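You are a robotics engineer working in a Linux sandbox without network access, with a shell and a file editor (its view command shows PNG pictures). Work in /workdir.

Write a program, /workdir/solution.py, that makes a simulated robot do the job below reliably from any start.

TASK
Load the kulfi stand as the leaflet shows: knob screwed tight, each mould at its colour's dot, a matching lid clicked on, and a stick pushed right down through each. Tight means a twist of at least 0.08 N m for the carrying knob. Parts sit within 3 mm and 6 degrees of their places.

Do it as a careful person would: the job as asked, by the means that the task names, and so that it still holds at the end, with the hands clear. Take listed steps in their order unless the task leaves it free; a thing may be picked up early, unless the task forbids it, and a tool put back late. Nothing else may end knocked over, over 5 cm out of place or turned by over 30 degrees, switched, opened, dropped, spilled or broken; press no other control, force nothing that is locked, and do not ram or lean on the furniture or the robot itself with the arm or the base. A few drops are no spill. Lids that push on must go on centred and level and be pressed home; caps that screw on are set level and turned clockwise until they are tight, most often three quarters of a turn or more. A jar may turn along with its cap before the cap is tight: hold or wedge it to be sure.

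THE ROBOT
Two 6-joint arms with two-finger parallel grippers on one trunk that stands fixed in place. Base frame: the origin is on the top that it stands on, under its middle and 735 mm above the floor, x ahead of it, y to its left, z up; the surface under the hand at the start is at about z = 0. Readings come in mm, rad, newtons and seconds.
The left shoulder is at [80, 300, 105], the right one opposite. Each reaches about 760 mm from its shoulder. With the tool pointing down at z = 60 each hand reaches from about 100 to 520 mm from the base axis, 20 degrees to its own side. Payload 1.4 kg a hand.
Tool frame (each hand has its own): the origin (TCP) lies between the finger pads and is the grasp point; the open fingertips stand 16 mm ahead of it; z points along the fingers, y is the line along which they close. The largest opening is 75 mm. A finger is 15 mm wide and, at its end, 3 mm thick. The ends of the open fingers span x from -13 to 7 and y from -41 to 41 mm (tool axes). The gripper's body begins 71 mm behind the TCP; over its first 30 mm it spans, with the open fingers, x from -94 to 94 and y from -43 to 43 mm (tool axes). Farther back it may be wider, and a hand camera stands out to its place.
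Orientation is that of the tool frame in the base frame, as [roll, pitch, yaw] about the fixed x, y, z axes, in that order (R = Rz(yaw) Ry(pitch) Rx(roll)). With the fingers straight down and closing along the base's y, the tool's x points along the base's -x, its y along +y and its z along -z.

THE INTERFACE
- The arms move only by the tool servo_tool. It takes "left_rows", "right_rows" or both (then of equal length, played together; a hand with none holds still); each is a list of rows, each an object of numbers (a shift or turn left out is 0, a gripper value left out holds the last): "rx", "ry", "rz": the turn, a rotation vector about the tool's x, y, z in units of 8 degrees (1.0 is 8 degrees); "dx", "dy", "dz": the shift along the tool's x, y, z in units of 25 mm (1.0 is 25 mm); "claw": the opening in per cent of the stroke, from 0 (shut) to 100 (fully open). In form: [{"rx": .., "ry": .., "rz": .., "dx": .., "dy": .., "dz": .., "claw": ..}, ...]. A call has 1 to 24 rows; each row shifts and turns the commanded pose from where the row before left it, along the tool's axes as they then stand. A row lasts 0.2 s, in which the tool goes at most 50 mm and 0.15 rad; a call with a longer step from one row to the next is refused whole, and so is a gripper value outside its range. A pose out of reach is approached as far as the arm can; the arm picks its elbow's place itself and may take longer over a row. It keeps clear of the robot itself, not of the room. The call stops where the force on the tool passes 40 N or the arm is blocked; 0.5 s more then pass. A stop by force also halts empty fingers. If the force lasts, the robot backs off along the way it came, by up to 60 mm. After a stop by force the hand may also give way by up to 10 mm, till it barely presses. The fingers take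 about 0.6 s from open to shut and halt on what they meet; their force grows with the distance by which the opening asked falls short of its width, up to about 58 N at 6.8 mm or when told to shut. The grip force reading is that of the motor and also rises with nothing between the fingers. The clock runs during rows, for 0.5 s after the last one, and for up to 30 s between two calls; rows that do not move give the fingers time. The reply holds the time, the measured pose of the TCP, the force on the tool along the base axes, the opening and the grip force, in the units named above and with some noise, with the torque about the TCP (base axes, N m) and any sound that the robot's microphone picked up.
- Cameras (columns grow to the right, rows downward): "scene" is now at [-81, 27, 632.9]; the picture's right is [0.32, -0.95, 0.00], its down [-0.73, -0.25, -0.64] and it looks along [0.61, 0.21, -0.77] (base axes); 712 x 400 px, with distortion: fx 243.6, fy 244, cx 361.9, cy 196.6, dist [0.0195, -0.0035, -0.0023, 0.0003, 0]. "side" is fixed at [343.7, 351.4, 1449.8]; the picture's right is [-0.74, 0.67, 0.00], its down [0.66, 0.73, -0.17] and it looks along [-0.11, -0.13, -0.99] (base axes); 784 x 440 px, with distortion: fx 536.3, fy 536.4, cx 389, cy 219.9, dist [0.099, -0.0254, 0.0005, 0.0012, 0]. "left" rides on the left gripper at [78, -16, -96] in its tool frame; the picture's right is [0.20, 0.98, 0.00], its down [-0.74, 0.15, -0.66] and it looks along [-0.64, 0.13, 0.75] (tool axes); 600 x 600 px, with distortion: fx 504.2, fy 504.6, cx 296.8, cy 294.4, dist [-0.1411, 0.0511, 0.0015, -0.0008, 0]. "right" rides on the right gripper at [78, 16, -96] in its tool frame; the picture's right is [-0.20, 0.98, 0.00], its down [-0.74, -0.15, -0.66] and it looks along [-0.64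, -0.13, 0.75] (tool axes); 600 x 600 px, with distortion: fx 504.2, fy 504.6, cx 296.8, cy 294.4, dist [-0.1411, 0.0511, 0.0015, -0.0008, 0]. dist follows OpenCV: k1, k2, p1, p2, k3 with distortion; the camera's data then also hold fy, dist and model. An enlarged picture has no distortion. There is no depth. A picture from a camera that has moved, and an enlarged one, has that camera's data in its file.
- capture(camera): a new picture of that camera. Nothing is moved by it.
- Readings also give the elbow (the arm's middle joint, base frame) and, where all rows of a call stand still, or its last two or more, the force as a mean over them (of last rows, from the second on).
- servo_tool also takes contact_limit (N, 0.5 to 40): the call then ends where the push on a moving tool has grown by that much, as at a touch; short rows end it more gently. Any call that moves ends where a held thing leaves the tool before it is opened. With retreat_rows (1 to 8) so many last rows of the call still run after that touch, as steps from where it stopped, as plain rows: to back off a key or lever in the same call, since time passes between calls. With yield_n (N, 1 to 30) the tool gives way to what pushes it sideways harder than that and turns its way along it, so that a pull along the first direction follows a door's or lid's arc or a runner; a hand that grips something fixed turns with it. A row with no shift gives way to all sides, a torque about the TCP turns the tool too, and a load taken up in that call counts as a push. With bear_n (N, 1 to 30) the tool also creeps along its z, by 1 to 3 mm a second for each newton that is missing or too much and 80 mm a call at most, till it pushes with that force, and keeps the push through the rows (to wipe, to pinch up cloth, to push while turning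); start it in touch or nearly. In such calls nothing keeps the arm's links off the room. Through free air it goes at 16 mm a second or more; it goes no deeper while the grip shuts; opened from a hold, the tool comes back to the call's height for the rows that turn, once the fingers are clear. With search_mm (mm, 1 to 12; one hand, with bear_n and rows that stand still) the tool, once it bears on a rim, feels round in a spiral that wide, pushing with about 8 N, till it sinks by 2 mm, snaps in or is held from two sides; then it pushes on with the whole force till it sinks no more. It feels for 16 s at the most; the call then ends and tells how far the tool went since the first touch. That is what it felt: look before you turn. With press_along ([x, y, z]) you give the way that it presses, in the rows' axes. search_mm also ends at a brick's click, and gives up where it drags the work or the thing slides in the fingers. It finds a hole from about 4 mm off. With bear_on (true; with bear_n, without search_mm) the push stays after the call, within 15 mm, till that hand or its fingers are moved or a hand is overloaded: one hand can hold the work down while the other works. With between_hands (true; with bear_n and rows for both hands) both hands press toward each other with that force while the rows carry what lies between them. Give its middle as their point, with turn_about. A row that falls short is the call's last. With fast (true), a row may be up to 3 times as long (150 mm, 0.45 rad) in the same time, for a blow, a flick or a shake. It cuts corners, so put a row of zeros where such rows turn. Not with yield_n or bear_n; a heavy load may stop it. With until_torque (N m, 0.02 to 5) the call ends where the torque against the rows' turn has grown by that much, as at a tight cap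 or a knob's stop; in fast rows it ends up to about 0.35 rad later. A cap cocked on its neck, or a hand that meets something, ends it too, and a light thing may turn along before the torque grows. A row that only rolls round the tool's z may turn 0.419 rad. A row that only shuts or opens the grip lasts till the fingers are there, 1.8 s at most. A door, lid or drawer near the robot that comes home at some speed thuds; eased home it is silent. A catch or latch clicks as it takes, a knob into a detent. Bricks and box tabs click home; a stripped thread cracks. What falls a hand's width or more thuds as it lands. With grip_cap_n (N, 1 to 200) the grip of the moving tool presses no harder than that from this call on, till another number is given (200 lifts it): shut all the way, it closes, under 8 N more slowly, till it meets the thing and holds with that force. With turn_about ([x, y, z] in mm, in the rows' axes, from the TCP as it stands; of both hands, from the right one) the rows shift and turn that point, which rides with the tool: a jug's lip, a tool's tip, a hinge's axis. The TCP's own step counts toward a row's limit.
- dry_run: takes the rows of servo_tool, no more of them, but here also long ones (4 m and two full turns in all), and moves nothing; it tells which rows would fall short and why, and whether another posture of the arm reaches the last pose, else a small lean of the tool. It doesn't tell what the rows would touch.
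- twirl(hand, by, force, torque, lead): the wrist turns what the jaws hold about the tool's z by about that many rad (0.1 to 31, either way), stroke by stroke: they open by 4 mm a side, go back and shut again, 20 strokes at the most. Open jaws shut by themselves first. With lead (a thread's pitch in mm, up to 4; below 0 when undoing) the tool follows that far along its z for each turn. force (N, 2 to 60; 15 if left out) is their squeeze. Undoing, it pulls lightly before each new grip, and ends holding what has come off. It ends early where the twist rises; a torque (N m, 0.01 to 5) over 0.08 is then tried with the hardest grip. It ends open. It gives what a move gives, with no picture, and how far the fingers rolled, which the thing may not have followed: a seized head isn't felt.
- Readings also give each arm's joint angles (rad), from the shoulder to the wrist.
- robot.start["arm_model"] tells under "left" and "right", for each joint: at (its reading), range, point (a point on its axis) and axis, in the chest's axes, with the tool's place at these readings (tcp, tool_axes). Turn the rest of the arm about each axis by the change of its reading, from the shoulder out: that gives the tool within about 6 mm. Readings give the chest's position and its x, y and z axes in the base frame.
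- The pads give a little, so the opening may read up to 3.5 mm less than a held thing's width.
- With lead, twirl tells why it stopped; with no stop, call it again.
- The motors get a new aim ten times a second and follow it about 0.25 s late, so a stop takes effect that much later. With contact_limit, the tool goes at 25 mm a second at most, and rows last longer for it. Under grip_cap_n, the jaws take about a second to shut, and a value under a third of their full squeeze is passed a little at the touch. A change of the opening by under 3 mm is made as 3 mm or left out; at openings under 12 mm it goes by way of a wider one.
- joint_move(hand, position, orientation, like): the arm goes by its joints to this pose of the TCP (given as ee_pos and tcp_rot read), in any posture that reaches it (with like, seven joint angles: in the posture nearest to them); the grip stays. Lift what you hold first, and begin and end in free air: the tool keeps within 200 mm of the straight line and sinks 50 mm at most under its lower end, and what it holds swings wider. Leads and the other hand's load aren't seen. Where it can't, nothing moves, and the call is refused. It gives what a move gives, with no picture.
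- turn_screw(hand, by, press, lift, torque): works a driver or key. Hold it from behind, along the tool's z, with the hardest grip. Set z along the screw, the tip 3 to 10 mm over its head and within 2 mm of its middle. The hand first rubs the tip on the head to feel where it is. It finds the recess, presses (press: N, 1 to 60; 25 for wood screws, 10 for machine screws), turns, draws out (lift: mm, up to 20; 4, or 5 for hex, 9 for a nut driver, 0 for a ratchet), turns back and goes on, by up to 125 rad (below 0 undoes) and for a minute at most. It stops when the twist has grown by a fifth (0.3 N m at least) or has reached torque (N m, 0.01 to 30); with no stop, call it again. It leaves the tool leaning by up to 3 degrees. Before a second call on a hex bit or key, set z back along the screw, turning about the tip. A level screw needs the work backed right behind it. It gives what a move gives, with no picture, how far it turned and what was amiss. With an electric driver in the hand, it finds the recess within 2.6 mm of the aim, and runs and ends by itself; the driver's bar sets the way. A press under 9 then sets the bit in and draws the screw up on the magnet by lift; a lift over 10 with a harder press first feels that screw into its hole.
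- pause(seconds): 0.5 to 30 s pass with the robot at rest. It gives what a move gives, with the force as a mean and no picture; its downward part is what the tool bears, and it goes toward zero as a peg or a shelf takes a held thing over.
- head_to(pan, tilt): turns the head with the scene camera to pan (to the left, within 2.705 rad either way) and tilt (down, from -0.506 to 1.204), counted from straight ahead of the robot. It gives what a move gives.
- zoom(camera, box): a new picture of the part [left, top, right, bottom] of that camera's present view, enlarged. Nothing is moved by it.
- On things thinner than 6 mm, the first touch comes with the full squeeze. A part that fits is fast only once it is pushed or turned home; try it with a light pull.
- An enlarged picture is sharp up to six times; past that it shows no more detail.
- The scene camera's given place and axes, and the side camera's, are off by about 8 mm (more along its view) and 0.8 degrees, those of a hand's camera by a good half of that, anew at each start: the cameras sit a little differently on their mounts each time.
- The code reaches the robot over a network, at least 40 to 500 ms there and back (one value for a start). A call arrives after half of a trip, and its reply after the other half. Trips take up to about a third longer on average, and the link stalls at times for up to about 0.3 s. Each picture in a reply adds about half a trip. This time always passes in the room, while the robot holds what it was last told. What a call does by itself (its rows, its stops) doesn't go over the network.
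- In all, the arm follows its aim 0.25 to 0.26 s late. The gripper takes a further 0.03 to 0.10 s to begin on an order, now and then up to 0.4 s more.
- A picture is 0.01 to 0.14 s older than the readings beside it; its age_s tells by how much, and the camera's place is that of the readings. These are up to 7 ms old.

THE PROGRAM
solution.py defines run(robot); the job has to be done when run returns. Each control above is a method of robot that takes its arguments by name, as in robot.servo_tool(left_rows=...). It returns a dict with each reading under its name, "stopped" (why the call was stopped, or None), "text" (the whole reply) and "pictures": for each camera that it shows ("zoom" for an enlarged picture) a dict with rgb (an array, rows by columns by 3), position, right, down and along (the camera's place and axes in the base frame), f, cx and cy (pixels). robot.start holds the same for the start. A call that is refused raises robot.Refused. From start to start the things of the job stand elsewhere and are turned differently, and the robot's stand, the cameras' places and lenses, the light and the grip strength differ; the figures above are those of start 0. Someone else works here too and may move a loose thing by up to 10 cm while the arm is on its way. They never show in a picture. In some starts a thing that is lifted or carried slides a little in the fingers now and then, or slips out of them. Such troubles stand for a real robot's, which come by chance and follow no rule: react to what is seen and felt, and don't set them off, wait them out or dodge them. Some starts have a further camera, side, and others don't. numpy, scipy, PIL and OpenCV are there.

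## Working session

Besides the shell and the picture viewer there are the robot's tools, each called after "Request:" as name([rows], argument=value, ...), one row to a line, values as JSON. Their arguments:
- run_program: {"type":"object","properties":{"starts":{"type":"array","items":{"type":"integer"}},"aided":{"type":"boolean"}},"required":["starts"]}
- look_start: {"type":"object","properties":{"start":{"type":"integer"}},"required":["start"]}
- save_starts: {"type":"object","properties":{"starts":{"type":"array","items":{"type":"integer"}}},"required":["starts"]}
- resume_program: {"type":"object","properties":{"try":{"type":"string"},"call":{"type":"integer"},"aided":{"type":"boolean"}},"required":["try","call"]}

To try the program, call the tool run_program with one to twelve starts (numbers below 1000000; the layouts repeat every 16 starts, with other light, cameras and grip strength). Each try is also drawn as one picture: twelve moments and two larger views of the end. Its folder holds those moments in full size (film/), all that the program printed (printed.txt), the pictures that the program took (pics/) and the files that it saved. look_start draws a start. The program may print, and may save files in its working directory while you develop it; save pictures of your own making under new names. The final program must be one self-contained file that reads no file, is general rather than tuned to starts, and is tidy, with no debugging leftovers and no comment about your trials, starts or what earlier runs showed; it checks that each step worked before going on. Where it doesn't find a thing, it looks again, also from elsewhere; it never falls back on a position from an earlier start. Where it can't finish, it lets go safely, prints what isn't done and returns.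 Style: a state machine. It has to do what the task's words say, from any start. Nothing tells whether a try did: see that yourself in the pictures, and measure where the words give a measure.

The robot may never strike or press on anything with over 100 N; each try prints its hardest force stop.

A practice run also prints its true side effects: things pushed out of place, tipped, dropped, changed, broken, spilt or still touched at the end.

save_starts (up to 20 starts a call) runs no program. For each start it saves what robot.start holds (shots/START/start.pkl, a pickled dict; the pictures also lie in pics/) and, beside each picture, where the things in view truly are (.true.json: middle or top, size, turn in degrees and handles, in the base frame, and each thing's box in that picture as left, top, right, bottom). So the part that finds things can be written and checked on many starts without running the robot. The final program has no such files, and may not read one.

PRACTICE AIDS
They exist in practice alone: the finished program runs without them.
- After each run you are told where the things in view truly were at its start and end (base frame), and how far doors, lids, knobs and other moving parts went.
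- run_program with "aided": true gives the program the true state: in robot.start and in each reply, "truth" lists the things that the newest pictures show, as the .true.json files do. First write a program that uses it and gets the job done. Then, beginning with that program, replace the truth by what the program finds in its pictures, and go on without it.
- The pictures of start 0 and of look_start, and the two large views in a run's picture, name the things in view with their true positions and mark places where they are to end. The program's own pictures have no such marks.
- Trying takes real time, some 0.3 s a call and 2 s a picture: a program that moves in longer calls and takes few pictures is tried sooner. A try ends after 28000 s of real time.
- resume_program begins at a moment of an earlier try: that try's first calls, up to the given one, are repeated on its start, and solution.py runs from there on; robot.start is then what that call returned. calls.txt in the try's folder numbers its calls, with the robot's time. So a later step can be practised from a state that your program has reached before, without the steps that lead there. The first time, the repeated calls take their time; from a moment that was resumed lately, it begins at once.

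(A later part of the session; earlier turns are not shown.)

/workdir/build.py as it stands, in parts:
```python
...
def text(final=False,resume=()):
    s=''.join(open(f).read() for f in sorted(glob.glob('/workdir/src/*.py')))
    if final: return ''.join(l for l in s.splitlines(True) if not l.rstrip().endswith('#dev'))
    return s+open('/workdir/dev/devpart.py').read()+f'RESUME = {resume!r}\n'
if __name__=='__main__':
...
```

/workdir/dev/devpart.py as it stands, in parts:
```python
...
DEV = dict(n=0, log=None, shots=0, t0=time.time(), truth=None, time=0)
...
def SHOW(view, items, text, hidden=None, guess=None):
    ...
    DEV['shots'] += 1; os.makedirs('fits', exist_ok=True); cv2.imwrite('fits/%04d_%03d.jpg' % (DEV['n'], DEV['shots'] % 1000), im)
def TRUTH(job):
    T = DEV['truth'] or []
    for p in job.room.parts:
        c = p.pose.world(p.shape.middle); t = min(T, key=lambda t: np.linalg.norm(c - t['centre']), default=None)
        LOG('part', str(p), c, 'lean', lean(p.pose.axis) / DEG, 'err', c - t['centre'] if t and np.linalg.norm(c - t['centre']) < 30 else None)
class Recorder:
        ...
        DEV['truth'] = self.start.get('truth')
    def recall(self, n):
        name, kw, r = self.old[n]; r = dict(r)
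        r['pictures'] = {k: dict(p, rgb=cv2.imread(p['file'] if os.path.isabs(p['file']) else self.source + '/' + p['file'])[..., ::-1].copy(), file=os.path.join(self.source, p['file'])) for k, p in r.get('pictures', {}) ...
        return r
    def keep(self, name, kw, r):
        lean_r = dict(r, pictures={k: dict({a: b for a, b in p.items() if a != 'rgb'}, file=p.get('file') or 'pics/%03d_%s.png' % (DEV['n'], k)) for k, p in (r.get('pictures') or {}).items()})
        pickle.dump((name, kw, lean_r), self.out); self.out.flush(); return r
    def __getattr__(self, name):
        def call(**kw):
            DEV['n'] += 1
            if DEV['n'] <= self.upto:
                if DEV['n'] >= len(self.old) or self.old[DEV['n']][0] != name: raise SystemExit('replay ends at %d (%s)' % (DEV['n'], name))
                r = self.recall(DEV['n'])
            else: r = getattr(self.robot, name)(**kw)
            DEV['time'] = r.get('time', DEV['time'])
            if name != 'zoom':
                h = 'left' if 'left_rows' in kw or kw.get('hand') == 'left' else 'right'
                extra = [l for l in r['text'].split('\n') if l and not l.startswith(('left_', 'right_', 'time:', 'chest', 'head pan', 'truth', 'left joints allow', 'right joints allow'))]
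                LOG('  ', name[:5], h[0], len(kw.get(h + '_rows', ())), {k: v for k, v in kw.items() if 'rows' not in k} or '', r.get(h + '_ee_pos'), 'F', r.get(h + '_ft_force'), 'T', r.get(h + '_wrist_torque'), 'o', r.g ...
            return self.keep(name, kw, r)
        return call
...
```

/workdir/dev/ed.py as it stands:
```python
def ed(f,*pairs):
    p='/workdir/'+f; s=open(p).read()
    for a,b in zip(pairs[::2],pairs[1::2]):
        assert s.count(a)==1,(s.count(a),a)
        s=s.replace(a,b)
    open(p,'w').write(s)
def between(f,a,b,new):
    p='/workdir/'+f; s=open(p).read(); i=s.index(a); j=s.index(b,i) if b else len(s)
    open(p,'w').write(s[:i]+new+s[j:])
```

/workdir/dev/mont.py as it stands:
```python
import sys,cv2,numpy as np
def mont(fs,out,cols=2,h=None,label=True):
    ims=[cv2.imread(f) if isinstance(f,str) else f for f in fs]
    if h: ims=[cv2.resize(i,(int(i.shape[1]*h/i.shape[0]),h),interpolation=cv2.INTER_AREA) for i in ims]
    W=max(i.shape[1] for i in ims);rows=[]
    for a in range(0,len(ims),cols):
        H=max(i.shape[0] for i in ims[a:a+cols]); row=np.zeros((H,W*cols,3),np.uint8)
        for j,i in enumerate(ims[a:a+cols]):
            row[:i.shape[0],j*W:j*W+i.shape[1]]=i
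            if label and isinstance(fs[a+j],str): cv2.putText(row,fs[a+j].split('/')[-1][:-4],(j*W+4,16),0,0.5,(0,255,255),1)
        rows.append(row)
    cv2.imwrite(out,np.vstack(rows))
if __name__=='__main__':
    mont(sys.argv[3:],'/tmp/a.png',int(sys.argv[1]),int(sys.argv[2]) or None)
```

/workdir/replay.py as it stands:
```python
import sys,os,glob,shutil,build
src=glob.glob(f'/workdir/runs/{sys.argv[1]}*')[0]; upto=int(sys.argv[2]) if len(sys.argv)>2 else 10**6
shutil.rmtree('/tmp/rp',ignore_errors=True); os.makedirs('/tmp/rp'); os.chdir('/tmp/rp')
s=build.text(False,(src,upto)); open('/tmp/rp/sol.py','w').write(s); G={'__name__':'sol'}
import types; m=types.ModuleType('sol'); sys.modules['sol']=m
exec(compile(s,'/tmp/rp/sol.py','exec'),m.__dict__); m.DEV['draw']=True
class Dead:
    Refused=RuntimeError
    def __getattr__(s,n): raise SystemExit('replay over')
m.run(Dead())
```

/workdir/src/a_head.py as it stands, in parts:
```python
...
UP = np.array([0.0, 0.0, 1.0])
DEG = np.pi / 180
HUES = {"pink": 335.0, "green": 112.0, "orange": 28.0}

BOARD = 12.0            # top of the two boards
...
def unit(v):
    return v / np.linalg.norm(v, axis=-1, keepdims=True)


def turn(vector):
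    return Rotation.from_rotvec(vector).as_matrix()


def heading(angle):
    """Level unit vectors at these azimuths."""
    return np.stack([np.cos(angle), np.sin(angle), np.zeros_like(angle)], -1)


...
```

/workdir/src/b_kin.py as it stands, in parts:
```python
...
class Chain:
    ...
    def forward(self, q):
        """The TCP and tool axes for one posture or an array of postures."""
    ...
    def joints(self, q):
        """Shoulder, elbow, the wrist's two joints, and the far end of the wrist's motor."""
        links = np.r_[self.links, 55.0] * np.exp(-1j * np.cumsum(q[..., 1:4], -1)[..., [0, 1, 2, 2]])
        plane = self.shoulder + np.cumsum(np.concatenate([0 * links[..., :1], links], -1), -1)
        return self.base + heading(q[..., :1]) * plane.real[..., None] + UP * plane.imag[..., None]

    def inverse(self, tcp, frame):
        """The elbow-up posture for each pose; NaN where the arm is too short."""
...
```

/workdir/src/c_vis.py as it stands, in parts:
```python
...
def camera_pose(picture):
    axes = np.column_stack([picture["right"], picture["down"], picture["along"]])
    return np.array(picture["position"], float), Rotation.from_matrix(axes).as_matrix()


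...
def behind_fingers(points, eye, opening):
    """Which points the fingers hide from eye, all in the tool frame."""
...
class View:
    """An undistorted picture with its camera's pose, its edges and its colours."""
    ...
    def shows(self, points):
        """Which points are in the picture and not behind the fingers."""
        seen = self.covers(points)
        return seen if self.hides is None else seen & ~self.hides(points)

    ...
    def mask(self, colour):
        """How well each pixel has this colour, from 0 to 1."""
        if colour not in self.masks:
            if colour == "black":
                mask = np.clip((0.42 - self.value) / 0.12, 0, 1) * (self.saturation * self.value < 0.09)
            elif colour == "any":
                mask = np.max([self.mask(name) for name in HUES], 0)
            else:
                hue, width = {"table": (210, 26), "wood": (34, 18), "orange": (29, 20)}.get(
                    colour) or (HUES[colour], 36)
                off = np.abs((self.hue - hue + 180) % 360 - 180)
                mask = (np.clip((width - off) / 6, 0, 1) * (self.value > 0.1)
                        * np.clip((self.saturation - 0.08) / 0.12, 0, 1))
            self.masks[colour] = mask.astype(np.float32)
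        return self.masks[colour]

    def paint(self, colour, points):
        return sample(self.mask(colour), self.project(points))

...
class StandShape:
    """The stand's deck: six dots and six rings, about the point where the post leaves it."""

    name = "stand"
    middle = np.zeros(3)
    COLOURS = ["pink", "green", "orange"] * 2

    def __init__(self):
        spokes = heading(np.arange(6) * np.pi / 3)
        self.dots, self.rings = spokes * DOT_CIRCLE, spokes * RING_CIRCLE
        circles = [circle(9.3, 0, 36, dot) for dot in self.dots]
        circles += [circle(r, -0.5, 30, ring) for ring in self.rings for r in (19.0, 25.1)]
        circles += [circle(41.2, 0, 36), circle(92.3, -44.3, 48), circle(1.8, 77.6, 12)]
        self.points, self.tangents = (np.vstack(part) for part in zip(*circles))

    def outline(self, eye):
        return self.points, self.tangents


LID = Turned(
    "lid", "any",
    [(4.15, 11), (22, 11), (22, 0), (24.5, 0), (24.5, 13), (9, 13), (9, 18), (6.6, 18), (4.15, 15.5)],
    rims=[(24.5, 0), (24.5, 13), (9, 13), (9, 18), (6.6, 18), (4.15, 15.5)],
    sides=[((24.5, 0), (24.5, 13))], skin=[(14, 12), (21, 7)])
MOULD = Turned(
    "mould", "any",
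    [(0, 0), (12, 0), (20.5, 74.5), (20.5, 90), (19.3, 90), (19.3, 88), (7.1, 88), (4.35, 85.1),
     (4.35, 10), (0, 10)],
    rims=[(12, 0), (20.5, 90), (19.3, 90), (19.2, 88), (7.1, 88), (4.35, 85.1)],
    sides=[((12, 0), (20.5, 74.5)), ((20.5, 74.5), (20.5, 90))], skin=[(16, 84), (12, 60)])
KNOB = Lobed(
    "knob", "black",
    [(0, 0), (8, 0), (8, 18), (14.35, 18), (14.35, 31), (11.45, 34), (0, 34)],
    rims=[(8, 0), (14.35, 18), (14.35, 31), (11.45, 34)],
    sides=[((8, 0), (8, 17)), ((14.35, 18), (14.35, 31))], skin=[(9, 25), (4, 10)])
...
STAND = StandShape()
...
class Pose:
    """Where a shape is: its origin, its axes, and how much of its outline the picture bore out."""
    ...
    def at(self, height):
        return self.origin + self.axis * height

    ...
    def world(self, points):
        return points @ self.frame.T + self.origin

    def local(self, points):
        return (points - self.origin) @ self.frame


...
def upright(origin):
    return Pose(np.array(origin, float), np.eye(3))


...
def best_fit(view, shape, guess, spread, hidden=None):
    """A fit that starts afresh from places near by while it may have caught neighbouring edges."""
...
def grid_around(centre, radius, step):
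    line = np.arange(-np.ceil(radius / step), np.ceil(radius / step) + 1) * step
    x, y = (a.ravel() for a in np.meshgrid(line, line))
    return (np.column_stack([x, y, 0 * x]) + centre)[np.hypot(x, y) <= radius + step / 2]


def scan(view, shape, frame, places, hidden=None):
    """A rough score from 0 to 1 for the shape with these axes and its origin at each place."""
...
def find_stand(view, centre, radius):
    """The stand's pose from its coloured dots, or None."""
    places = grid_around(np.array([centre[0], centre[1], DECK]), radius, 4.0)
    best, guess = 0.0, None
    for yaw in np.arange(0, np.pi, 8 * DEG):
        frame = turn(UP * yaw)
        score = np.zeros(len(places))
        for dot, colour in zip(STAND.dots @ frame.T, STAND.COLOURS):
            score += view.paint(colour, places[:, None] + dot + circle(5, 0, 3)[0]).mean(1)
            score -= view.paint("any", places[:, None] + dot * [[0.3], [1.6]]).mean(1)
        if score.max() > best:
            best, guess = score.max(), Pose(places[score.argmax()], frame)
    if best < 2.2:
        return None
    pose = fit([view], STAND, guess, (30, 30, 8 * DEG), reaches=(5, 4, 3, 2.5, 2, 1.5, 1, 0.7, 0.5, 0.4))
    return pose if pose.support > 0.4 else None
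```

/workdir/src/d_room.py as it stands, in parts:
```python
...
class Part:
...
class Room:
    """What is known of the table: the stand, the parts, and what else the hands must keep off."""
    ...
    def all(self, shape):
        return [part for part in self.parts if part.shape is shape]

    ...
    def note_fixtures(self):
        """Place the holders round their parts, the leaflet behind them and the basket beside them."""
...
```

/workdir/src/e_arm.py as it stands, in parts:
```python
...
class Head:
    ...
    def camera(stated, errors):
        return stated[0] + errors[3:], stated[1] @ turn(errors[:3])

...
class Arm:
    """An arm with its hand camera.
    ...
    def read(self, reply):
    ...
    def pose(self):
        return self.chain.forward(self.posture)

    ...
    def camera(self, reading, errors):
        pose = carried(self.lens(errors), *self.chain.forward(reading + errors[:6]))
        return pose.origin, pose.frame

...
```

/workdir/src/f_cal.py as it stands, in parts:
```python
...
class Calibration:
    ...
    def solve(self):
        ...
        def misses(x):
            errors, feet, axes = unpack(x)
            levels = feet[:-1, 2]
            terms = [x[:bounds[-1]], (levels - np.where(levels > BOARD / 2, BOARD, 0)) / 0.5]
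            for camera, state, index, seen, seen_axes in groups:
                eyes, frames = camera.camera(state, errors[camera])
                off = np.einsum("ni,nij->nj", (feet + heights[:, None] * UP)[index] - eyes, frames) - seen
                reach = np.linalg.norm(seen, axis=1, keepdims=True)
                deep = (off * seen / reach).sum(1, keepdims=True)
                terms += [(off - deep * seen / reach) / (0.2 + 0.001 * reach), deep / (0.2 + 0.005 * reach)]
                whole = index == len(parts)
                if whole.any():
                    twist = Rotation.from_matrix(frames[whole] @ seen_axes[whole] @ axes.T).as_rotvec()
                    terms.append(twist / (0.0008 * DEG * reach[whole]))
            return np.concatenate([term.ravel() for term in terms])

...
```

```bash
cd /workdir; grep -E "calib|part|END|STATE|Error|stand sup|Trouble" runs/008_start1/log.txt | cut -c1-260
```

```text
0|0 STATE survey
7|7 see stand sup 0.78 [ 278.43 -146.43   82.15] lean 0.47
8|7 see stand sup 0.85 [ 278.29 -146.5    82.25] lean 0.59
8|7 calib n 1 rms 0.28 stand [ 274.12 -143.45   62.  ] [ 0. -0.  0. -0. -0. -0.  0.  0.  0.  0.  0.  0.] [0. 0. 0. 0. 0. 0. 0. 0. 0. 0. 0. 0.] [ -0.57  -0.31   0.2    0.    -0.   -13.67]
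10|7 STATE calibrate
15|22 see stand sup 0.83 [ 278.38 -123.59   69.15] lean 4.44
17|24 see stand sup 0.83 [ 276.69 -121.85   73.68] lean 4.96
26|42 see stand sup 0.85 [ 285.11 -114.65   66.2 ] lean 3.34
28|44 see stand sup 0.79 [ 287.44 -116.31   63.87] lean 3.37
30|47 see stand sup 0.83 [ 281.9  -115.69   66.81] lean 3.25
30|47 calib n 6 rms 0.5 stand [ 278.53 -149.66   62.  ] [-3.07  0.05  0.44 -3.4   0.84  0.26 -0.28  0.13  0.14 -5.53 -0.67  9.33] [-2.85  0.6   1.52  1.87 -1.71  1.43 -0.11  0.21  0.01 -0.25  3.38 -3.34] [ -0.43   0.13   0.86   4.65  -0.85 -13.87]
30|47 STATE inventory
33|52 calib n 6 rms 0.5 stand [ 278.53 -149.66   62.  ] [-3.07  0.05  0.44 -3.4   0.84  0.26 -0.28  0.13  0.14 -5.53 -0.67  9.33] [-2.85  0.6   1.52  1.87 -1.71  1.43 -0.11  0.21  0.01 -0.25  3.38 -3.34] [ -0.43   0.13   0.86   4.65  -0.85 -13.87]
35|57 calib n 9 rms 0.92 stand [ 278.28 -147.06   62.  ] [-3.01 -0.64  1.38 -3.71  0.78  0.36 -0.24  0.23  0.21 -5.33 -0.33  9.87] [-2.52  0.86  1.31  1.82 -1.71  1.29 -0.1   0.19 -0.01  0.07  3.91 -3.32] [ -0.45   0.02   0.76   4.25   0.46 -13.84]
37|61 calib n 15 rms 0.84 stand [ 280.17 -152.17   62.  ] [-2.73 -0.64  2.31 -5.34  0.3  -0.55  0.19  0.18  0.23 -8.01 -0.31  7.92] [-3.46  0.58  1.54  1.87 -1.72  1.44 -0.1   0.22  0.02 -0.33  3.3  -3.37] [ -0.38   0.29   1.1    6.35  -1.35 -13.9 ]
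39|67 calib n 17 rms 1.2 stand [ 278.1  -147.51   62.  ] [-2.37 -1.    2.41 -5.03  0.3  -0.11  0.09  0.26  0.35 -3.92 -3.72  8.35] [-2.53  0.79  1.36  1.84 -1.71  1.28 -0.1   0.19 -0.01  0.05  3.81 -3.34] [ -0.45   0.04   0.78   4.15   0.22 -13.84]
42|75 calib n 18 rms 1.18 stand [ 278.84 -146.96   62.  ] [-2.24 -1.01  2.41 -5.02  0.25 -0.26  0.09  0.25  0.35 -3.82 -3.71  8.37] [-2.38  1.4   1.21  1.65 -2.03  1.06  0.08  0.36  0.18 -0.03  2.57 -4.06] [ -0.43   0.03   0.79   4.7    0.67 -13.85]
44|80 calib n 18 rms 1.18 stand [ 278.84 -146.96   62.  ] [-2.24 -1.01  2.41 -5.02  0.25 -0.26  0.09  0.25  0.35 -3.82 -3.71  8.37] [-2.38  1.4   1.21  1.65 -2.03  1.06  0.08  0.36  0.18 -0.03  2.57 -4.06] [ -0.43   0.03   0.79   4.7    0.67 -13.85]
46|83 calib n 18 rms 1.18 stand [ 278.84 -146.96   62.  ] [-2.24 -1.01  2.41 -5.02  0.25 -0.26  0.09  0.25  0.35 -3.82 -3.71  8.37] [-2.38  1.4   1.21  1.65 -2.03  1.06  0.08  0.36  0.18 -0.03  2.57 -4.06] [ -0.43   0.03   0.79   4.7    0.67 -13.85]
46|83 part pink lid [301.3  327.48   9.36] lean 0.0 err None
46|83 part orange lid [379.76 324.55   8.9 ] lean 0.0 err [ 12.76 -10.45 -12.1 ]
46|83 part green lid [376.04 240.14   8.5 ] lean 0.0 err None
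46|83 part pink mould [304.39 415.18  45.92] lean 0.0 err [ 16.39  -9.82 -11.08]
46|83 part orange mould [232.12 418.16  45.29] lean 0.0 err [ 19.12  -6.84 -11.71]
46|83 part green mould [382.1  412.77  44.78] lean 0.0 err [ 19.1  -12.23 -12.22]
46|83 part green mould [307.68 495.77  45.33] lean 0.0 err [ 19.68  -9.23 -11.67]
46|83 part knob [378.6  -30.95  17.19] lean 0.0 err [  5.6  -10.95 -11.81]
46|83 part stick [ 280.5  -149.92   69.52] lean 1.32 err None
46|83 part stick [ 355.25 -311.09   69.84] lean 0.74 err [  7.25 -26.09  -0.16]
46|83 part stick [ 298.72 -363.84   69.91] lean 0.83 err [  0.72 -28.84  -0.09]
46|83 part stick [ 374.85 -366.73   69.54] lean 1.48 err None
46|83 part stick [ 365.28 -358.76   71.01] lean 1.21 err [ -2.72 -23.76   1.01]
46|83 part stick [ 217.36 -343.36   68.7 ] lean 0.98 err [-10.64  -8.36  -1.3 ]
46|83 END real 68.31 cpu 19.3
```

```bash
cd /workdir; sed -n '/STATE calibrate/,/STATE inventory/p' runs/008_start1/log.txt | cut -c1-150; python3 dev/mont.py 5 380 $(ls runs/008_start1/pics/*zoom.png | sed -n '5,19p')
```

```text
10|7 STATE calibrate
11|17    servo l 7  [233.0, 421.0, 204.3] F [1.5, -0.2, 1.6] T [0.04, 0.03, 0.08] o 75.0 0.0  
12|19    servo r 8  [213.5, -209.1, 176.0] F [1.8, 0.3, 2.5] T [0.01, 0.07, -0.04] o 75.0 0.0  
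13|19 see stand None
14|22    servo r 9  [203.7, -135.9, 172.8] F [-2.7, -4.8, -5.5] T [0.1, -0.01, 0.05] o 75.0 0.2  
15|22 see stand sup 0.83 [ 278.38 -123.59   69.15] lean 4.44
16|24    servo r 6  [191.5, -167.9, 176.7] F [4.1, 2.4, 4.9] T [0.04, 0.06, 0.1] o 75.0 0.2  
17|24 see stand sup 0.83 [ 276.69 -121.85   73.68] lean 4.96
18|28    servo r 11  [253.7, -228.5, 172.8] F [0.5, 1.0, -0.2] T [-0.05, 0.0, -0.06] o 75.0 0.2  
19|28 see stand None
20|30    servo r 7  [296.8, -167.4, 176.2] F [-3.5, -1.4, -3.5] T [0.08, -0.03, -0.05] o 75.0 0.0  
21|30 see stand None
22|33    servo r 8  [256.6, -196.9, 175.6] F [2.6, 2.1, 2.7] T [-0.01, 0.06, 0.07] o 75.0 0.0  
23|33 see stand None
24|37    servo r 15  [229.1, -420.6, 205.4] F [1.4, -0.1, 2.1] T [-0.01, 0.02, 0.09] o 75.0 0.0  
25|42    servo l 19  [249.1, -60.9, 175.6] F [-2.1, 5.5, -4.3] T [-0.07, 0.0, -0.05] o 75.0 0.1  
26|42 see stand sup 0.85 [ 285.11 -114.65   66.2 ] lean 3.34
27|44    servo l 6  [299.6, -17.8, 172.6] F [1.4, -2.2, 1.2] T [0.06, -0.01, 0.04] o 75.0 0.0  
28|44 see stand sup 0.79 [ 287.44 -116.31   63.87] lean 3.37
29|47    servo l 10  [241.1, -97.6, 180.0] F [-4.7, 11.2, -7.4] T [-0.09, 0.04, -0.06] o 75.0 0.1  
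30|47 see stand sup 0.83 [ 281.9  -115.69   66.81] lean 3.25
30|47 calib n 6 rms 0.5 stand [ 278.53 -149.66   62.  ] [-3.07  0.05  0.44 -3.4   0.84  0.26 -0.28  0.13  0.14 -5.53 -0.67  9.33] [-2.85  0.6   1.52  
30|47 STATE inventory
```

View /tmp/a.png

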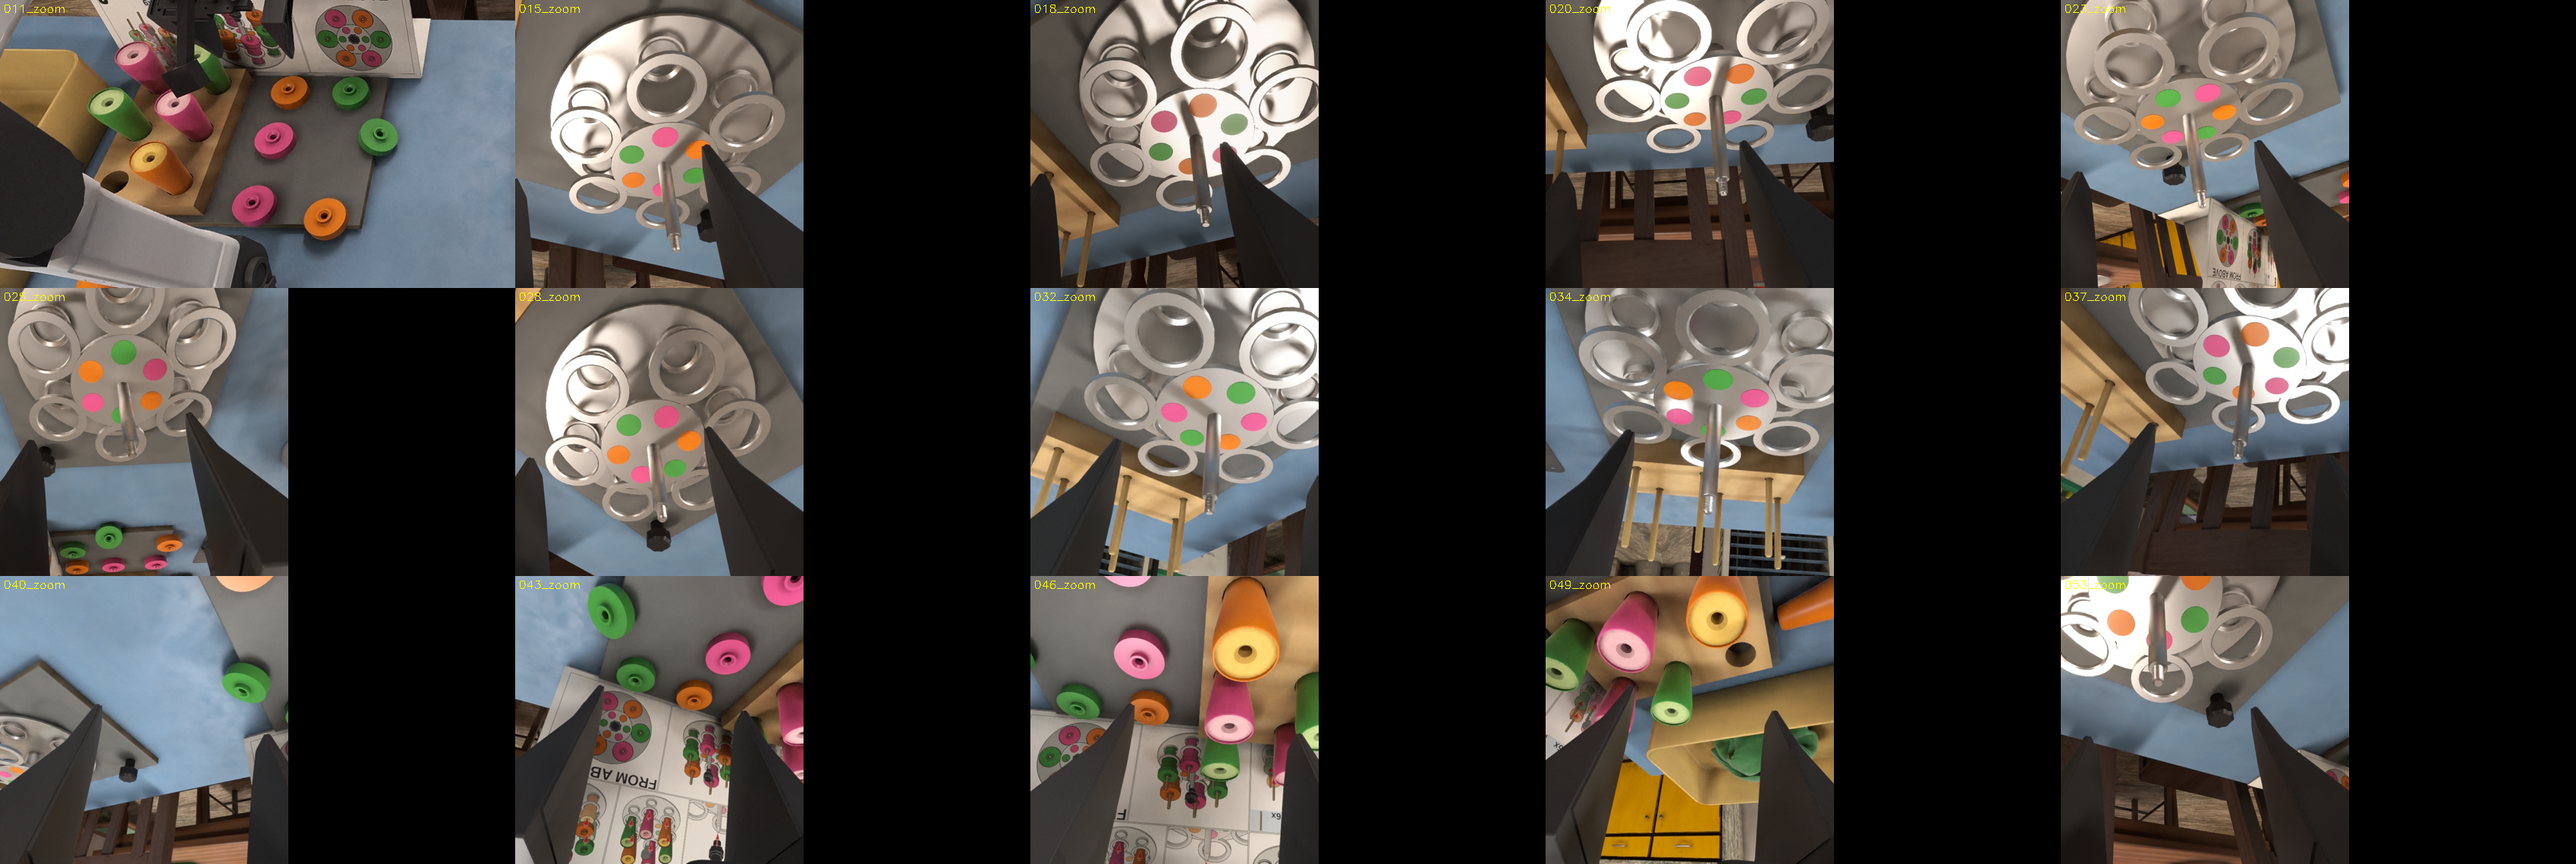

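```bash
cd /workdir; sed -n 1,22p runs/008_start1/calls.txt | cut -c1-120; python3 - <<'E'
import sys; sys.path.insert(0,'/workdir/dev')
from ed import *
ed('src/c_vis.py','''score -= view.paint("any", places[:, None]''','''score -= view.paint(colour, places[:, None]''',
'''                hue, width = {"table": (210, 26), "wood": (34, 18), "orange": (29, 20)}.get(
                    colour) or (HUES[colour], 36)
''','''                hue, width, palest = TINTS[colour]
''','''np.clip((self.saturation - 0.08) / 0.12, 0, 1))''','''np.clip((self.saturation - palest) / 0.12, 0, 1))''','for name in HUES], 0)','for name in FLAVOURS], 0)','COLOURS = ["pink", "green", "orange"] * 2','COLOURS = FLAVOURS * 2')
ed('src/a_head.py','HUES = {"pink": 335.0, "green": 112.0, "orange": 28.0}','''FLAVOURS = ["pink", "green", "orange"]
# Hue and its leeway in degrees, and the least saturation.
TINTS = {"pink": (335, 34, 0.09), "green": (112, 42, 0.08), "orange": (29, 21, 0.22),
         "wood": (34, 18, 0.22), "table": (210, 26, 0.1)}''')
for f in ('src/d_room.py','src/g_look.py'):
    s=open(f).read().replace('HUES','FLAVOURS'); open(f,'w').write(s)
E
```

```text
1 1.3 s servo_tool
2 2.8 s servo_tool
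3 4.1 s servo_tool
4 5.6 s servo_tool
5 7.0 s head_to
6 7.2 s zoom
7 7.5 s zoom
8 8.4 s zoom
9 8.8 s zoom
10 9.2 s zoom
11 16.6 s servo_tool
12 18.9 s servo_tool
13 19.1 s zoom
14 21.8 s servo_tool
15 22.1 s zoom
16 24.2 s servo_tool
17 24.4 s zoom
18 27.6 s servo_tool
19 27.8 s zoom
20 30.2 s servo_tool
21 30.4 s zoom
22 32.9 s servo_tool
```

```bash
cd /workdir; python3 - <<'E'
import sys; sys.path.insert(0,'/workdir/dev')
from ed import *
between('dev/devpart.py','    def recall(self, n):','    def __getattr__','''    def recall(self, n):
        name, kw, r = self.old[n]; r = dict(r); pics = {}
        for k, p in r.get('pictures', {}).items():
            f = p['file'] if os.path.isabs(p['file']) else self.source + '/' + p['file']
            if k == 'zoom' and not os.path.isabs(p['file']):
                later = sum('zoom' in o[2].get('pictures', {}) and not os.path.isabs(o[2]['pictures']['zoom']['file']) for o in self.old[n:])
                f = sorted(glob.glob(self.source + '/pics/*_zoom.png'), key=lambda f: int(os.path.basename(f).split('_')[0]))[-later]
            pics[k] = dict(p, rgb=cv2.imread(f)[..., ::-1].copy(), file=f)
        return dict(r, pictures=pics)
    def keep(self, name, kw, r):
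        lean_r = dict(r, pictures={k: dict({a: b for a, b in p.items() if a != 'rgb'}, file=p.get('file') or 'pics/%03d_%s.png' % (DEV['n'], k)) for k, p in (r.get('pictures') or {}).items()})
        pickle.dump((name, kw, lean_r), self.out); self.out.flush(); return r
''')
ed('dev/devpart.py','def TRUTH(job):\n','def TRUTH(job):\n    pickle.dump([(s[0].hand if hasattr(s[0],"hand") else "head", s[1], "stand" if s[2] is STAND else (str(s[2]), s[2].shape.height, s[2].pose.origin), s[3], s[4]) for s in job.eyes.calibration.sightings], open("sight.pkl", "wb"))\n')
ed('src/f_cal.py','(levels - np.where(levels > BOARD / 2, BOARD, 0)) / 0.5]','0 * (levels - np.where(levels > BOARD / 2, BOARD, 0)) / 0.5]')
E
python3 replay.py 008; grep -E "calib|part|END|Error|stand sup|stand None|Trouble" /tmp/rp/log.txt | cut -c1-260
```

```text
7|7 see stand sup 0.78 [ 278.43 -146.43   82.15] lean 0.47
8|7 see stand sup 0.85 [ 278.29 -146.5    82.25] lean 0.59
8|7 calib n 1 rms 0.28 stand [ 274.12 -143.45   62.  ] [ 0. -0.  0. -0. -0. -0.  0.  0.  0.  0.  0.  0.] [0. 0. 0. 0. 0. 0. 0. 0. 0. 0. 0. 0.] [ -0.57  -0.31   0.2    0.    -0.   -13.67]
10|7 STATE calibrate
13|19 see stand sup 0.8 [ 285.06 -129.05   74.  ] lean 3.99
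15|22 see stand sup 0.83 [ 278.38 -123.59   69.15] lean 4.44
17|24 see stand sup 0.83 [ 276.69 -121.85   73.68] lean 4.96
19|28 see stand sup 0.83 [ 290.18 -136.19   73.36] lean 3.24
21|30 see stand sup 0.83 [ 287.15 -127.1    67.15] lean 3.54
23|33 see stand sup 0.84 [ 286.78 -130.42   68.82] lean 3.78
26|42 see stand sup 0.85 [ 285.11 -114.65   66.2 ] lean 3.34
28|44 see stand sup 0.79 [ 287.44 -116.31   63.87] lean 3.37
30|47 see stand sup 0.83 [ 281.9  -115.69   66.81] lean 3.25
30|47 calib n 10 rms 0.8 stand [ 275.87 -153.77   62.  ] [-3.53  0.48  0.05 -3.45  0.89  0.62 -0.29  0.19  0.2  -6.7  -1.34  8.75] [-2.63 -0.48  1.58  2.59 -1.34  1.28 -0.22 -0.19 -0.32 -1.91  2.82 -0.5 ] [ -0.48   0.26   0.92   2.89  -3.44 -13.85]
33|52 calib n 10 rms 0.8 stand [ 275.87 -153.77   62.  ] [-3.53  0.48  0.05 -3.45  0.89  0.62 -0.29  0.19  0.2  -6.7  -1.34  8.75] [-2.63 -0.48  1.58  2.59 -1.34  1.28 -0.22 -0.19 -0.32 -1.91  2.82 -0.5 ] [ -0.48   0.26   0.92   2.89  -3.44 -13.85]
35|57 calib n 13 rms 0.72 stand [ 275.87 -153.77   62.  ] [-3.53  0.48  0.05 -3.45  0.89  0.62 -0.29  0.19  0.2  -6.7  -1.34  8.75] [-2.63 -0.48  1.58  2.59 -1.34  1.28 -0.22 -0.19 -0.32 -1.91  2.82 -0.5 ] [ -0.48   0.26   0.92   2.89  -3.44 -13.85]
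37|61 calib n 19 rms 0.7 stand [ 277.11 -155.93   62.  ] [-3.16  1.04 -0.29 -3.7   0.5   0.01 -0.3   0.17  0.25 -7.28 -2.36  7.01] [-3.14 -0.53  1.62  2.59 -1.36  1.39 -0.21 -0.16 -0.29 -1.94  2.59 -0.55] [ -0.45   0.39   1.1    4.17  -4.03 -13.89]
39|67 calib n 22 rms 0.83 stand [ 275.32 -152.83   62.  ] [-3.11  0.93 -1.01 -2.84  0.6   0.45 -0.32  0.21  0.27 -3.22 -3.62  7.58] [-2.42 -0.46  1.56  2.59 -1.32  1.2  -0.23 -0.21 -0.34 -1.89  2.95 -0.49] [ -0.5    0.21   0.86   2.35  -3.15 -13.83]replay ends at 41 (zoom)
```

```bash
cd /workdir; cat > dev/t5.py <<'E'
exec(open('/workdir/dev/lib.py').read())
LOG=SHOW=lambda *a,**k:None
class R: pass
OUT={}
for s in (2,7,15):
    D=pickle.load(open(f'/workdir/runs/005_start{s}/data.pkl','rb')); st=D['start']; T=st['truth']
    rb=R(); rb.start=st; room=Room(); arms={h:Arm(rb,h,room) for h in ('left','right')}
    knob=np.array([t for t in T if 'knob' in t['name']][0]['centre']); room.stand=upright(knob+[-86,-120,33])
    for t in T:
        sh=LID if 'lid' in t['name'] else MOULD if 'kulfi' in t['name'] else KNOB if 'knob' in t['name'] else None
        if sh: room.parts.append(Part(sh,'x',upright(np.array(t['centre'])-sh.middle)))
    room.note_fixtures(); S=[]
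    for e in D['log']:
        if e['hand'] not in arms: continue
        a=arms[e['hand']]; eye,fr=camera_pose(e['pic']); ax=fr@a.mount.frame.T; q=a.chain.inverse(eye-ax@a.mount.origin,ax); tool=Pose(*a.chain.forward(q))
        v=View(e['pic'],eye,fr,lambda P: behind_fingers(tool.local(P),a.mount.origin,75)); full=e['pic']['f']<600
        if e['hand']=='right' and not full:
            po=find_stand(v,room.stand.origin,60)
            if po: S.append((e['hand'],q,'stand',None,(po.origin-eye)@fr,fr.T@po.frame,po.support))
        if full:
          for p in room.parts:
            if v.shows(p.pose.world(p.shape.points)).mean()<0.85 or (e['hand']=='right')!=(p.shape is KNOB): continue
            best=None
            for dz in (-6,0,6):
                G=grid_around(p.pose.origin+UP*dz,22,2.); sc=scan(v,p.shape,np.eye(3),G)
                if best is None or sc.max()>best[0]: best=(sc.max(),G[sc.argmax()])
            hid=(lambda P,eye: P[:,2]<55) if p.shape is MOULD else None
            po=best_fit(v,p.shape,upright(best[1]),(20,20,4*DEG),hid)
            if po.support>0.75: S.append((e['hand'],q,p.shape.name,p.pose.at(p.shape.height*.9),(po.at(p.shape.height*.9)-eye)@fr,fr.T@po.frame,po.support))
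    OUT[s]=S; print(s,{k:sum(x[2]==k for x in S) for k in ('stand','knob','lid','mould')})
pickle.dump(OUT,open('/workdir/dev/t5.pkl','wb'))
E
cat > dev/t6.py <<'E'
exec(open('/workdir/dev/lib.py').read())
class R: pass
OUT=pickle.load(open('/workdir/dev/t5.pkl','rb'))
def flex(a,q):
    J=a.chain.joints(q); tcp,fr=a.chain.forward(q); com=tcp+fr@np.array([-40,0,-110.]); u=heading(q[...,0]); r=lambda p,i:((p-J[...,i,:])*u).sum(-1)
    g=np.zeros(q.shape); mid=(J[...,1,:]+J[...,2,:])/2
    g[...,1]=(1.3*r(com,0)+1.2*r(mid,0)+.5*r(J[...,1,:],0))/600; g[...,2]=(1.3*r(com,1)+1.2*r(mid,1))/500; g[...,3]=r(com,2)/100
    g[...,4]=((com-J[...,3,:])*np.cross(UP,u)).sum(-1)/100
    return g
for useflex in (0,1):
 for s,S in OUT.items():
  st=pickle.load(open(f'/workdir/runs/005_start{s}/data.pkl','rb'))['start']; rb=R(); rb.start=st
  for h in ('left','right'):
    a=Arm(rb,h,None); L=[x for x in S if x[0]==h]; q=np.array([x[1] for x in L]); seen=np.array([x[4] for x in L]); AX=np.array([x[5] for x in L]); kind=np.array([x[2] for x in L])
    P=np.array([x[3] if x[3] is not None else [0,0,0] for x in L],float); G=flex(a,q); isS=kind=='stand'
    def res(x,raw=False):
        e=x[:12]*Arm.SPREAD; eye,fr=a.camera(q+G*np.r_[0,x[19:23],0]*DEG*useflex,e); W=P.copy(); W[isS]=x[12:15]
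        sc=np.where(isS|(kind=='mould'),1+x[16]/100,np.where(kind=='lid',1+x[17]/100,1+x[18]/100))
        off=np.einsum('ni,nij->nj',W-eye,fr)-seen*sc[:,None]; u=unit(seen); d=(off*u).sum(1); lat=off-d[:,None]*u
        tw=Rotation.from_matrix(fr[isS]@AX[isS]@turn(UP*x[15]*DEG).T).as_rotvec()/DEG if isS.any() else np.zeros((0,3))
        if raw: return lat,d,tw
        return np.r_[x[:12],lat.ravel()/0.35,d/1.5,tw.ravel()/0.15,x[16:19]/3,x[19:23]/1.5,(x[12:16]-[287,-190,62,30])/100]
    x=least_squares(res,np.r_[np.zeros(12),287,-190,62,30,np.zeros(7)],loss='soft_l1').x; lat,d,tw=res(x,True)
    print(s,h,'off',x[:6]*2,'rot',x[6:9]*.4,'sh',x[9:12]*4,'stand',x[12:16] if h=='right' else '','scale',x[16:19],'flex',x[19:23],'| lat %.2f d %.2f tw'%(lat.std(),d.std()),tw.std(0) if h=='right' else '')
E
python3 dev/t5.py; python3 dev/t6.py
```

```text
2 {'stand': 13, 'knob': 6, 'lid': 14, 'mould': 13}
7 {'stand': 13, 'knob': 6, 'lid': 19, 'mould': 17}
15 {'stand': 13, 'knob': 4, 'lid': 20, 'mould': 17}
2 left off [-2.14 -1.9   0.9  -0.45  4.18 -1.85] rot [ 0.28 -0.16 -0.06] sh [ 1.54 -0.06  7.15] stand  scale [-0.38 -0.36  0.  ] flex [0. 0. 0. 0.] | lat 0.87 d 1.77 tw 
2 right off [-0.08 -0.63  0.68 -1.05  0.82  0.23] rot [-0.26 -0.06 -0.06] sh [-1.66 -0.45  1.23] stand [ 285.43 -189.24   63.09   30.62] scale [-0.64  0.   -2.78] flex [0. 0. 0. 0.] | lat 0.34 d 0.91 tw [0.12 0.14 0.13]
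7 left off [-1.5   2.42  0.16  0.84  1.05  4.16] rot [-0.82 -0.38 -0.47] sh [ -1.62  -0.88 -10.81] stand  scale [1.36 0.44 0.  ] flex [0. 0. 0. 0.] | lat 2.57 d 2.45 tw 
7 right off [ 0.39 -0.07  0.01  0.23 -1.63  1.46] rot [-0.36 -0.16 -0.2 ] sh [ 1.7  -0.22 -4.63] stand [ 283.05 -192.7    63.38   30.58] scale [ 2.2   0.   -0.82] flex [0. 0. 0. 0.] | lat 0.46 d 1.40 tw [0.2  0.17 0.17]
15 left off [0.01 0.19 0.14 0.02 0.72 3.05] rot [-0.08  0.85  0.14] sh [ 3.26  4.34 -4.58] stand  scale [ 0.88 -0.14  0.  ] flex [0. 0. 0. 0.] | lat 0.33 d 1.98 tw 
15 right off [ 0.48 -0.46  0.68 -1.01 -0.88 -0.31] rot [-0.19 -0.23 -0.23] sh [-2.09  1.14  2.26] stand [ 286.03 -189.62   62.94   30.85] scale [-0.25 -0.   -3.45] flex [0. 0. 0. 0.] | lat 0.28 d 0.84 tw [0.13 0.14 0.11]
2 left off [-1.79 -3.34 -0.15  0.08  3.7  -2.28] rot [0.59 0.13 0.22] sh [ 0.65 -0.37 11.77] stand  scale [-0.16 -0.42 -0.  ] flex [ 1.42  0.49  2.01 -2.69] | lat 0.73 d 1.27 tw 
2 right off [-0.08 -0.76 -1.43 -1.18  0.81  0.22] rot [-0.24 -0.06 -0.05] sh [-1.62 -0.46 -0.15] stand [ 285.06 -189.54   63.47   30.61] scale [-0.58  0.   -2.59] flex [ 0.03  2.49 -0.58  0.25] | lat 0.27 d 1.05 tw [0.08 0.1  0.13]
7 left off [-1.23  2.81 -5.23  2.16  0.76  3.99] rot [-1.19  0.04 -0.  ] sh [-0.16 -2.08 -4.14] stand  scale [1.25 0.25 0.  ] flex [0.09 3.89 0.33 2.62] | lat 2.36 d 2.49 tw 
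7 right off [ 0.42 -0.31 -2.12 -0.63 -1.71  1.5 ] rot [-0.29 -0.12 -0.16] sh [ 0.87 -0.42 -8.08] stand [ 283.39 -192.6    63.64   30.65] scale [ 1.9  -0.   -1.06] flex [ 0.26  3.21 -0.25  1.9 ] | lat 0.43 d 1.35 tw [0.13 0.1  0.17]
15 left off [0.13 0.16 0.3  0.03 0.62 2.79] rot [-0.16  1.11  0.18] sh [ 3.38  3.2  -4.27] stand  scale [ 0.9  -0.15 -0.  ] flex [ 0.04 -0.2   0.41  0.74] | lat 0.28 d 1.88 tw 
15 right off [ 0.45 -0.96 -1.06 -1.14 -0.88 -0.37] rot [-0.19 -0.25 -0.24] sh [-1.53  1.3   0.03] stand [ 285.21 -190.22   63.27   30.76] scale [ 0.28  0.   -2.85] flex [ 0.48  2.18 -0.11 -0.21] | lat 0.24 d 0.87 tw [0.08 0.08 0.11]
```

```bash
cd /workdir; python3 - <<'E'
s=open('dev/t6.py').read()
s=s.replace("-seen*sc[:,None]; u=","-seen*sc[:,None]*[1,1,1+x[23]/100]; u=").replace("x[16:19]/3,","x[16:19]/[.5,.1,3],x[23]/2,").replace("np.zeros(7)]","np.zeros(8)]").replace("'flex',x[19:23]","'f',round(x[23],2),'flex',x[19:23]")
s+="""    if not useflex and h=='left' and s!=15:
        for p in np.unique(P,axis=0):
            m=(P==p).all(1); print('    ',p,'lat',np.linalg.norm(lat[m],axis=1),'d',d[m])
"""
open('dev/t6.py','w').write(s)
E
python3 dev/t6.py
```

```text
2 left off [-2.05 -1.97  0.95 -0.48  4.11 -1.95] rot [ 0.34 -0.13 -0.03] sh [ 0.86 -0.08  7.54] stand  scale [-0.17 -0.04  0.  ] f -0.46 flex [0. 0. 0. 0.] | lat 0.87 d 1.76 tw 
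     [184.  271.   28.2] lat [0.8  0.23] d [-1.18 -2.02]
     [187. 441.  93.] lat [2.9] d [-0.17]
     [262. 442.  93.] lat [1.54 2.52] d [ 0.25 -0.27]
     [263. 362.  93.] lat [0.67 0.69 0.57 2.04] d [2.11 0.98 2.04 0.72]
     [264.  187.   28.2] lat [1.72 2.39 0.66 3.11 1.29] d [ 0.64  0.86 -0.89  1.73  0.65]
     [337. 442.  93.] lat [0.3  1.67 1.47 2.09] d [ 2.79  1.89 -2.74 -3.49]
     [338. 362.  93.] lat [0.77 1.01] d [-1.88 -3.74]
     [342.  272.   28.2] lat [0.41 1.78 0.81 0.21 1.28 0.62 1.11] d [-0.32 -1.23  0.09 -2.1   1.69 -0.14 -2.53]
2 right off [-0.1  -0.69  0.75 -1.05  0.83  0.24] rot [-0.26 -0.06 -0.06] sh [-1.24 -0.37  0.53] stand [ 285.26 -189.49   62.99   30.6 ] scale [-0.27 -0.   -2.51] f -0.01 flex [0. 0. 0. 0.] | lat 0.35 d 0.94 tw [0.12 0.14 0.13]
7 left off [-1.48  2.33  0.5   0.54  1.07  4.16] rot [-0.93 -0.34 -0.42] sh [-2.68 -0.98 -9.85] stand  scale [1.04 0.04 0.  ] f -0.61 flex [0. 0. 0. 0.] | lat 2.57 d 2.50 tw 
     [200.  285.   28.2] lat [2.46 5.2 ] d [1.05 5.05]
     [205. 375.  93.] lat [1.58 2.98] d [ 2.06 -2.14]
     [205. 455.  93.] lat [3.09] d [2.42]
     [279.  199.   28.2] lat [5.36 6.87 4.52 8.77 1.74] d [-1.58 -2.29  3.98 -2.79 -1.77]
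     [280. 374.  93.] lat [1.25 1.09 4.05 2.81] d [-0.12 -2.17  0.38 -3.03]
     [280. 454.  93.] lat [3.9  5.37] d [0.99 1.15]
     [355. 374.  93.] lat [1.49 3.38 0.42 0.8 ] d [-1.82  0.93 -0.01  2.65]
     [355. 454.  93.] lat [2.24 4.02 5.59 2.93] d [ 0.81  0.46 -6.48 -0.14]
     [358.  199.   28.2] lat [5.53 7.05 3.44 9.12] d [-0.51 -0.23  3.74 -0.96]
     [358.  284.   28.2] lat [3.57 3.95 3.33 4.98 2.45 9.04 0.55 4.2 ] d [-3.12 -3.63  0.95  2.28  3.51  0.99  1.37  4.46]
7 right off [ 0.44 -0.04 -0.06  0.26 -1.65  1.4 ] rot [-0.36 -0.16 -0.19] sh [-0.64 -0.69 -1.47] stand [ 283.13 -192.48   63.58   30.56] scale [ 1.58  0.   -0.9 ] f -1.07 flex [0. 0. 0. 0.] | lat 0.47 d 1.25 tw [0.2  0.16 0.16]
15 left off [ 0.01  0.11  0.25 -0.06  0.69  3.05] rot [-0.1   0.93  0.15] sh [ 1.17  4.53 -2.2 ] stand  scale [ 0.68 -0.    0.  ] f -1.38 flex [0. 0. 0. 0.] | lat 0.33 d 1.78 tw 
15 right off [ 0.45 -0.49  0.7  -1.01 -0.88 -0.33] rot [-0.19 -0.24 -0.23] sh [-2.77  1.01  3.07] stand [ 285.98 -189.82   62.78   30.79] scale [-0.01  0.   -3.14] f -0.65 flex [0. 0. 0. 0.] | lat 0.29 d 0.73 tw [0.13 0.14 0.11]
2 left off [-1.71 -3.38 -0.25  0.2   3.66 -2.33] rot [0.69 0.15 0.25] sh [ 1.09 -0.72 11.1 ] stand  scale [ 0.05 -0.07  0.  ] f 0.39 flex [ 1.46  0.46  2.06 -3.3 ] | lat 0.73 d 1.38 tw 
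2 right off [-0.13 -0.91 -1.29 -1.21  0.82  0.19] rot [-0.24 -0.07 -0.06] sh [-2.72 -0.67  0.42] stand [ 284.52 -190.11   63.55   30.53] scale [-0.14  0.   -1.83] f -1.08 flex [ 0.03  2.56 -0.73  0.32] | lat 0.27 d 0.99 tw [0.07 0.1  0.13]
7 left off [-1.16  2.7  -5.25  1.97  0.76  3.92] rot [-1.31  0.08  0.03] sh [-1.75 -2.08 -2.2 ] stand  scale [ 1.05  0.04 -0.  ] f -1.05 flex [0.13 4.15 0.33 3.14] | lat 2.34 d 2.55 tw 
7 right off [ 0.46 -0.03 -2.13 -0.51 -1.73  1.44] rot [-0.27 -0.13 -0.15] sh [-3.16 -1.24 -2.63] stand [ 283.48 -192.4    64.21   30.63] scale [ 0.87 -0.   -1.08] f -1.94 flex [-0.12  3.04 -0.65  2.39] | lat 0.45 d 1.13 tw [0.12 0.1  0.16]
15 left off [ 0.11  0.12  0.25 -0.09  0.63  2.83] rot [-0.17  1.17  0.18] sh [ 1.38  3.46 -2.33] stand  scale [ 0.71 -0.    0.  ] f -1.3 flex [-0.02  0.02  0.24  1.04] | lat 0.28 d 1.74 tw 
15 right off [ 0.44 -0.91 -0.98 -1.17 -0.88 -0.41] rot [-0.18 -0.26 -0.24] sh [-3.25  0.97  1.96] stand [ 285.21 -190.28   63.23   30.7 ] scale [ 0.19 -0.   -2.62] f -1.1 flex [ 0.39  2.15 -0.24 -0.02] | lat 0.24 d 0.70 tw [0.08 0.08 0.11]
```

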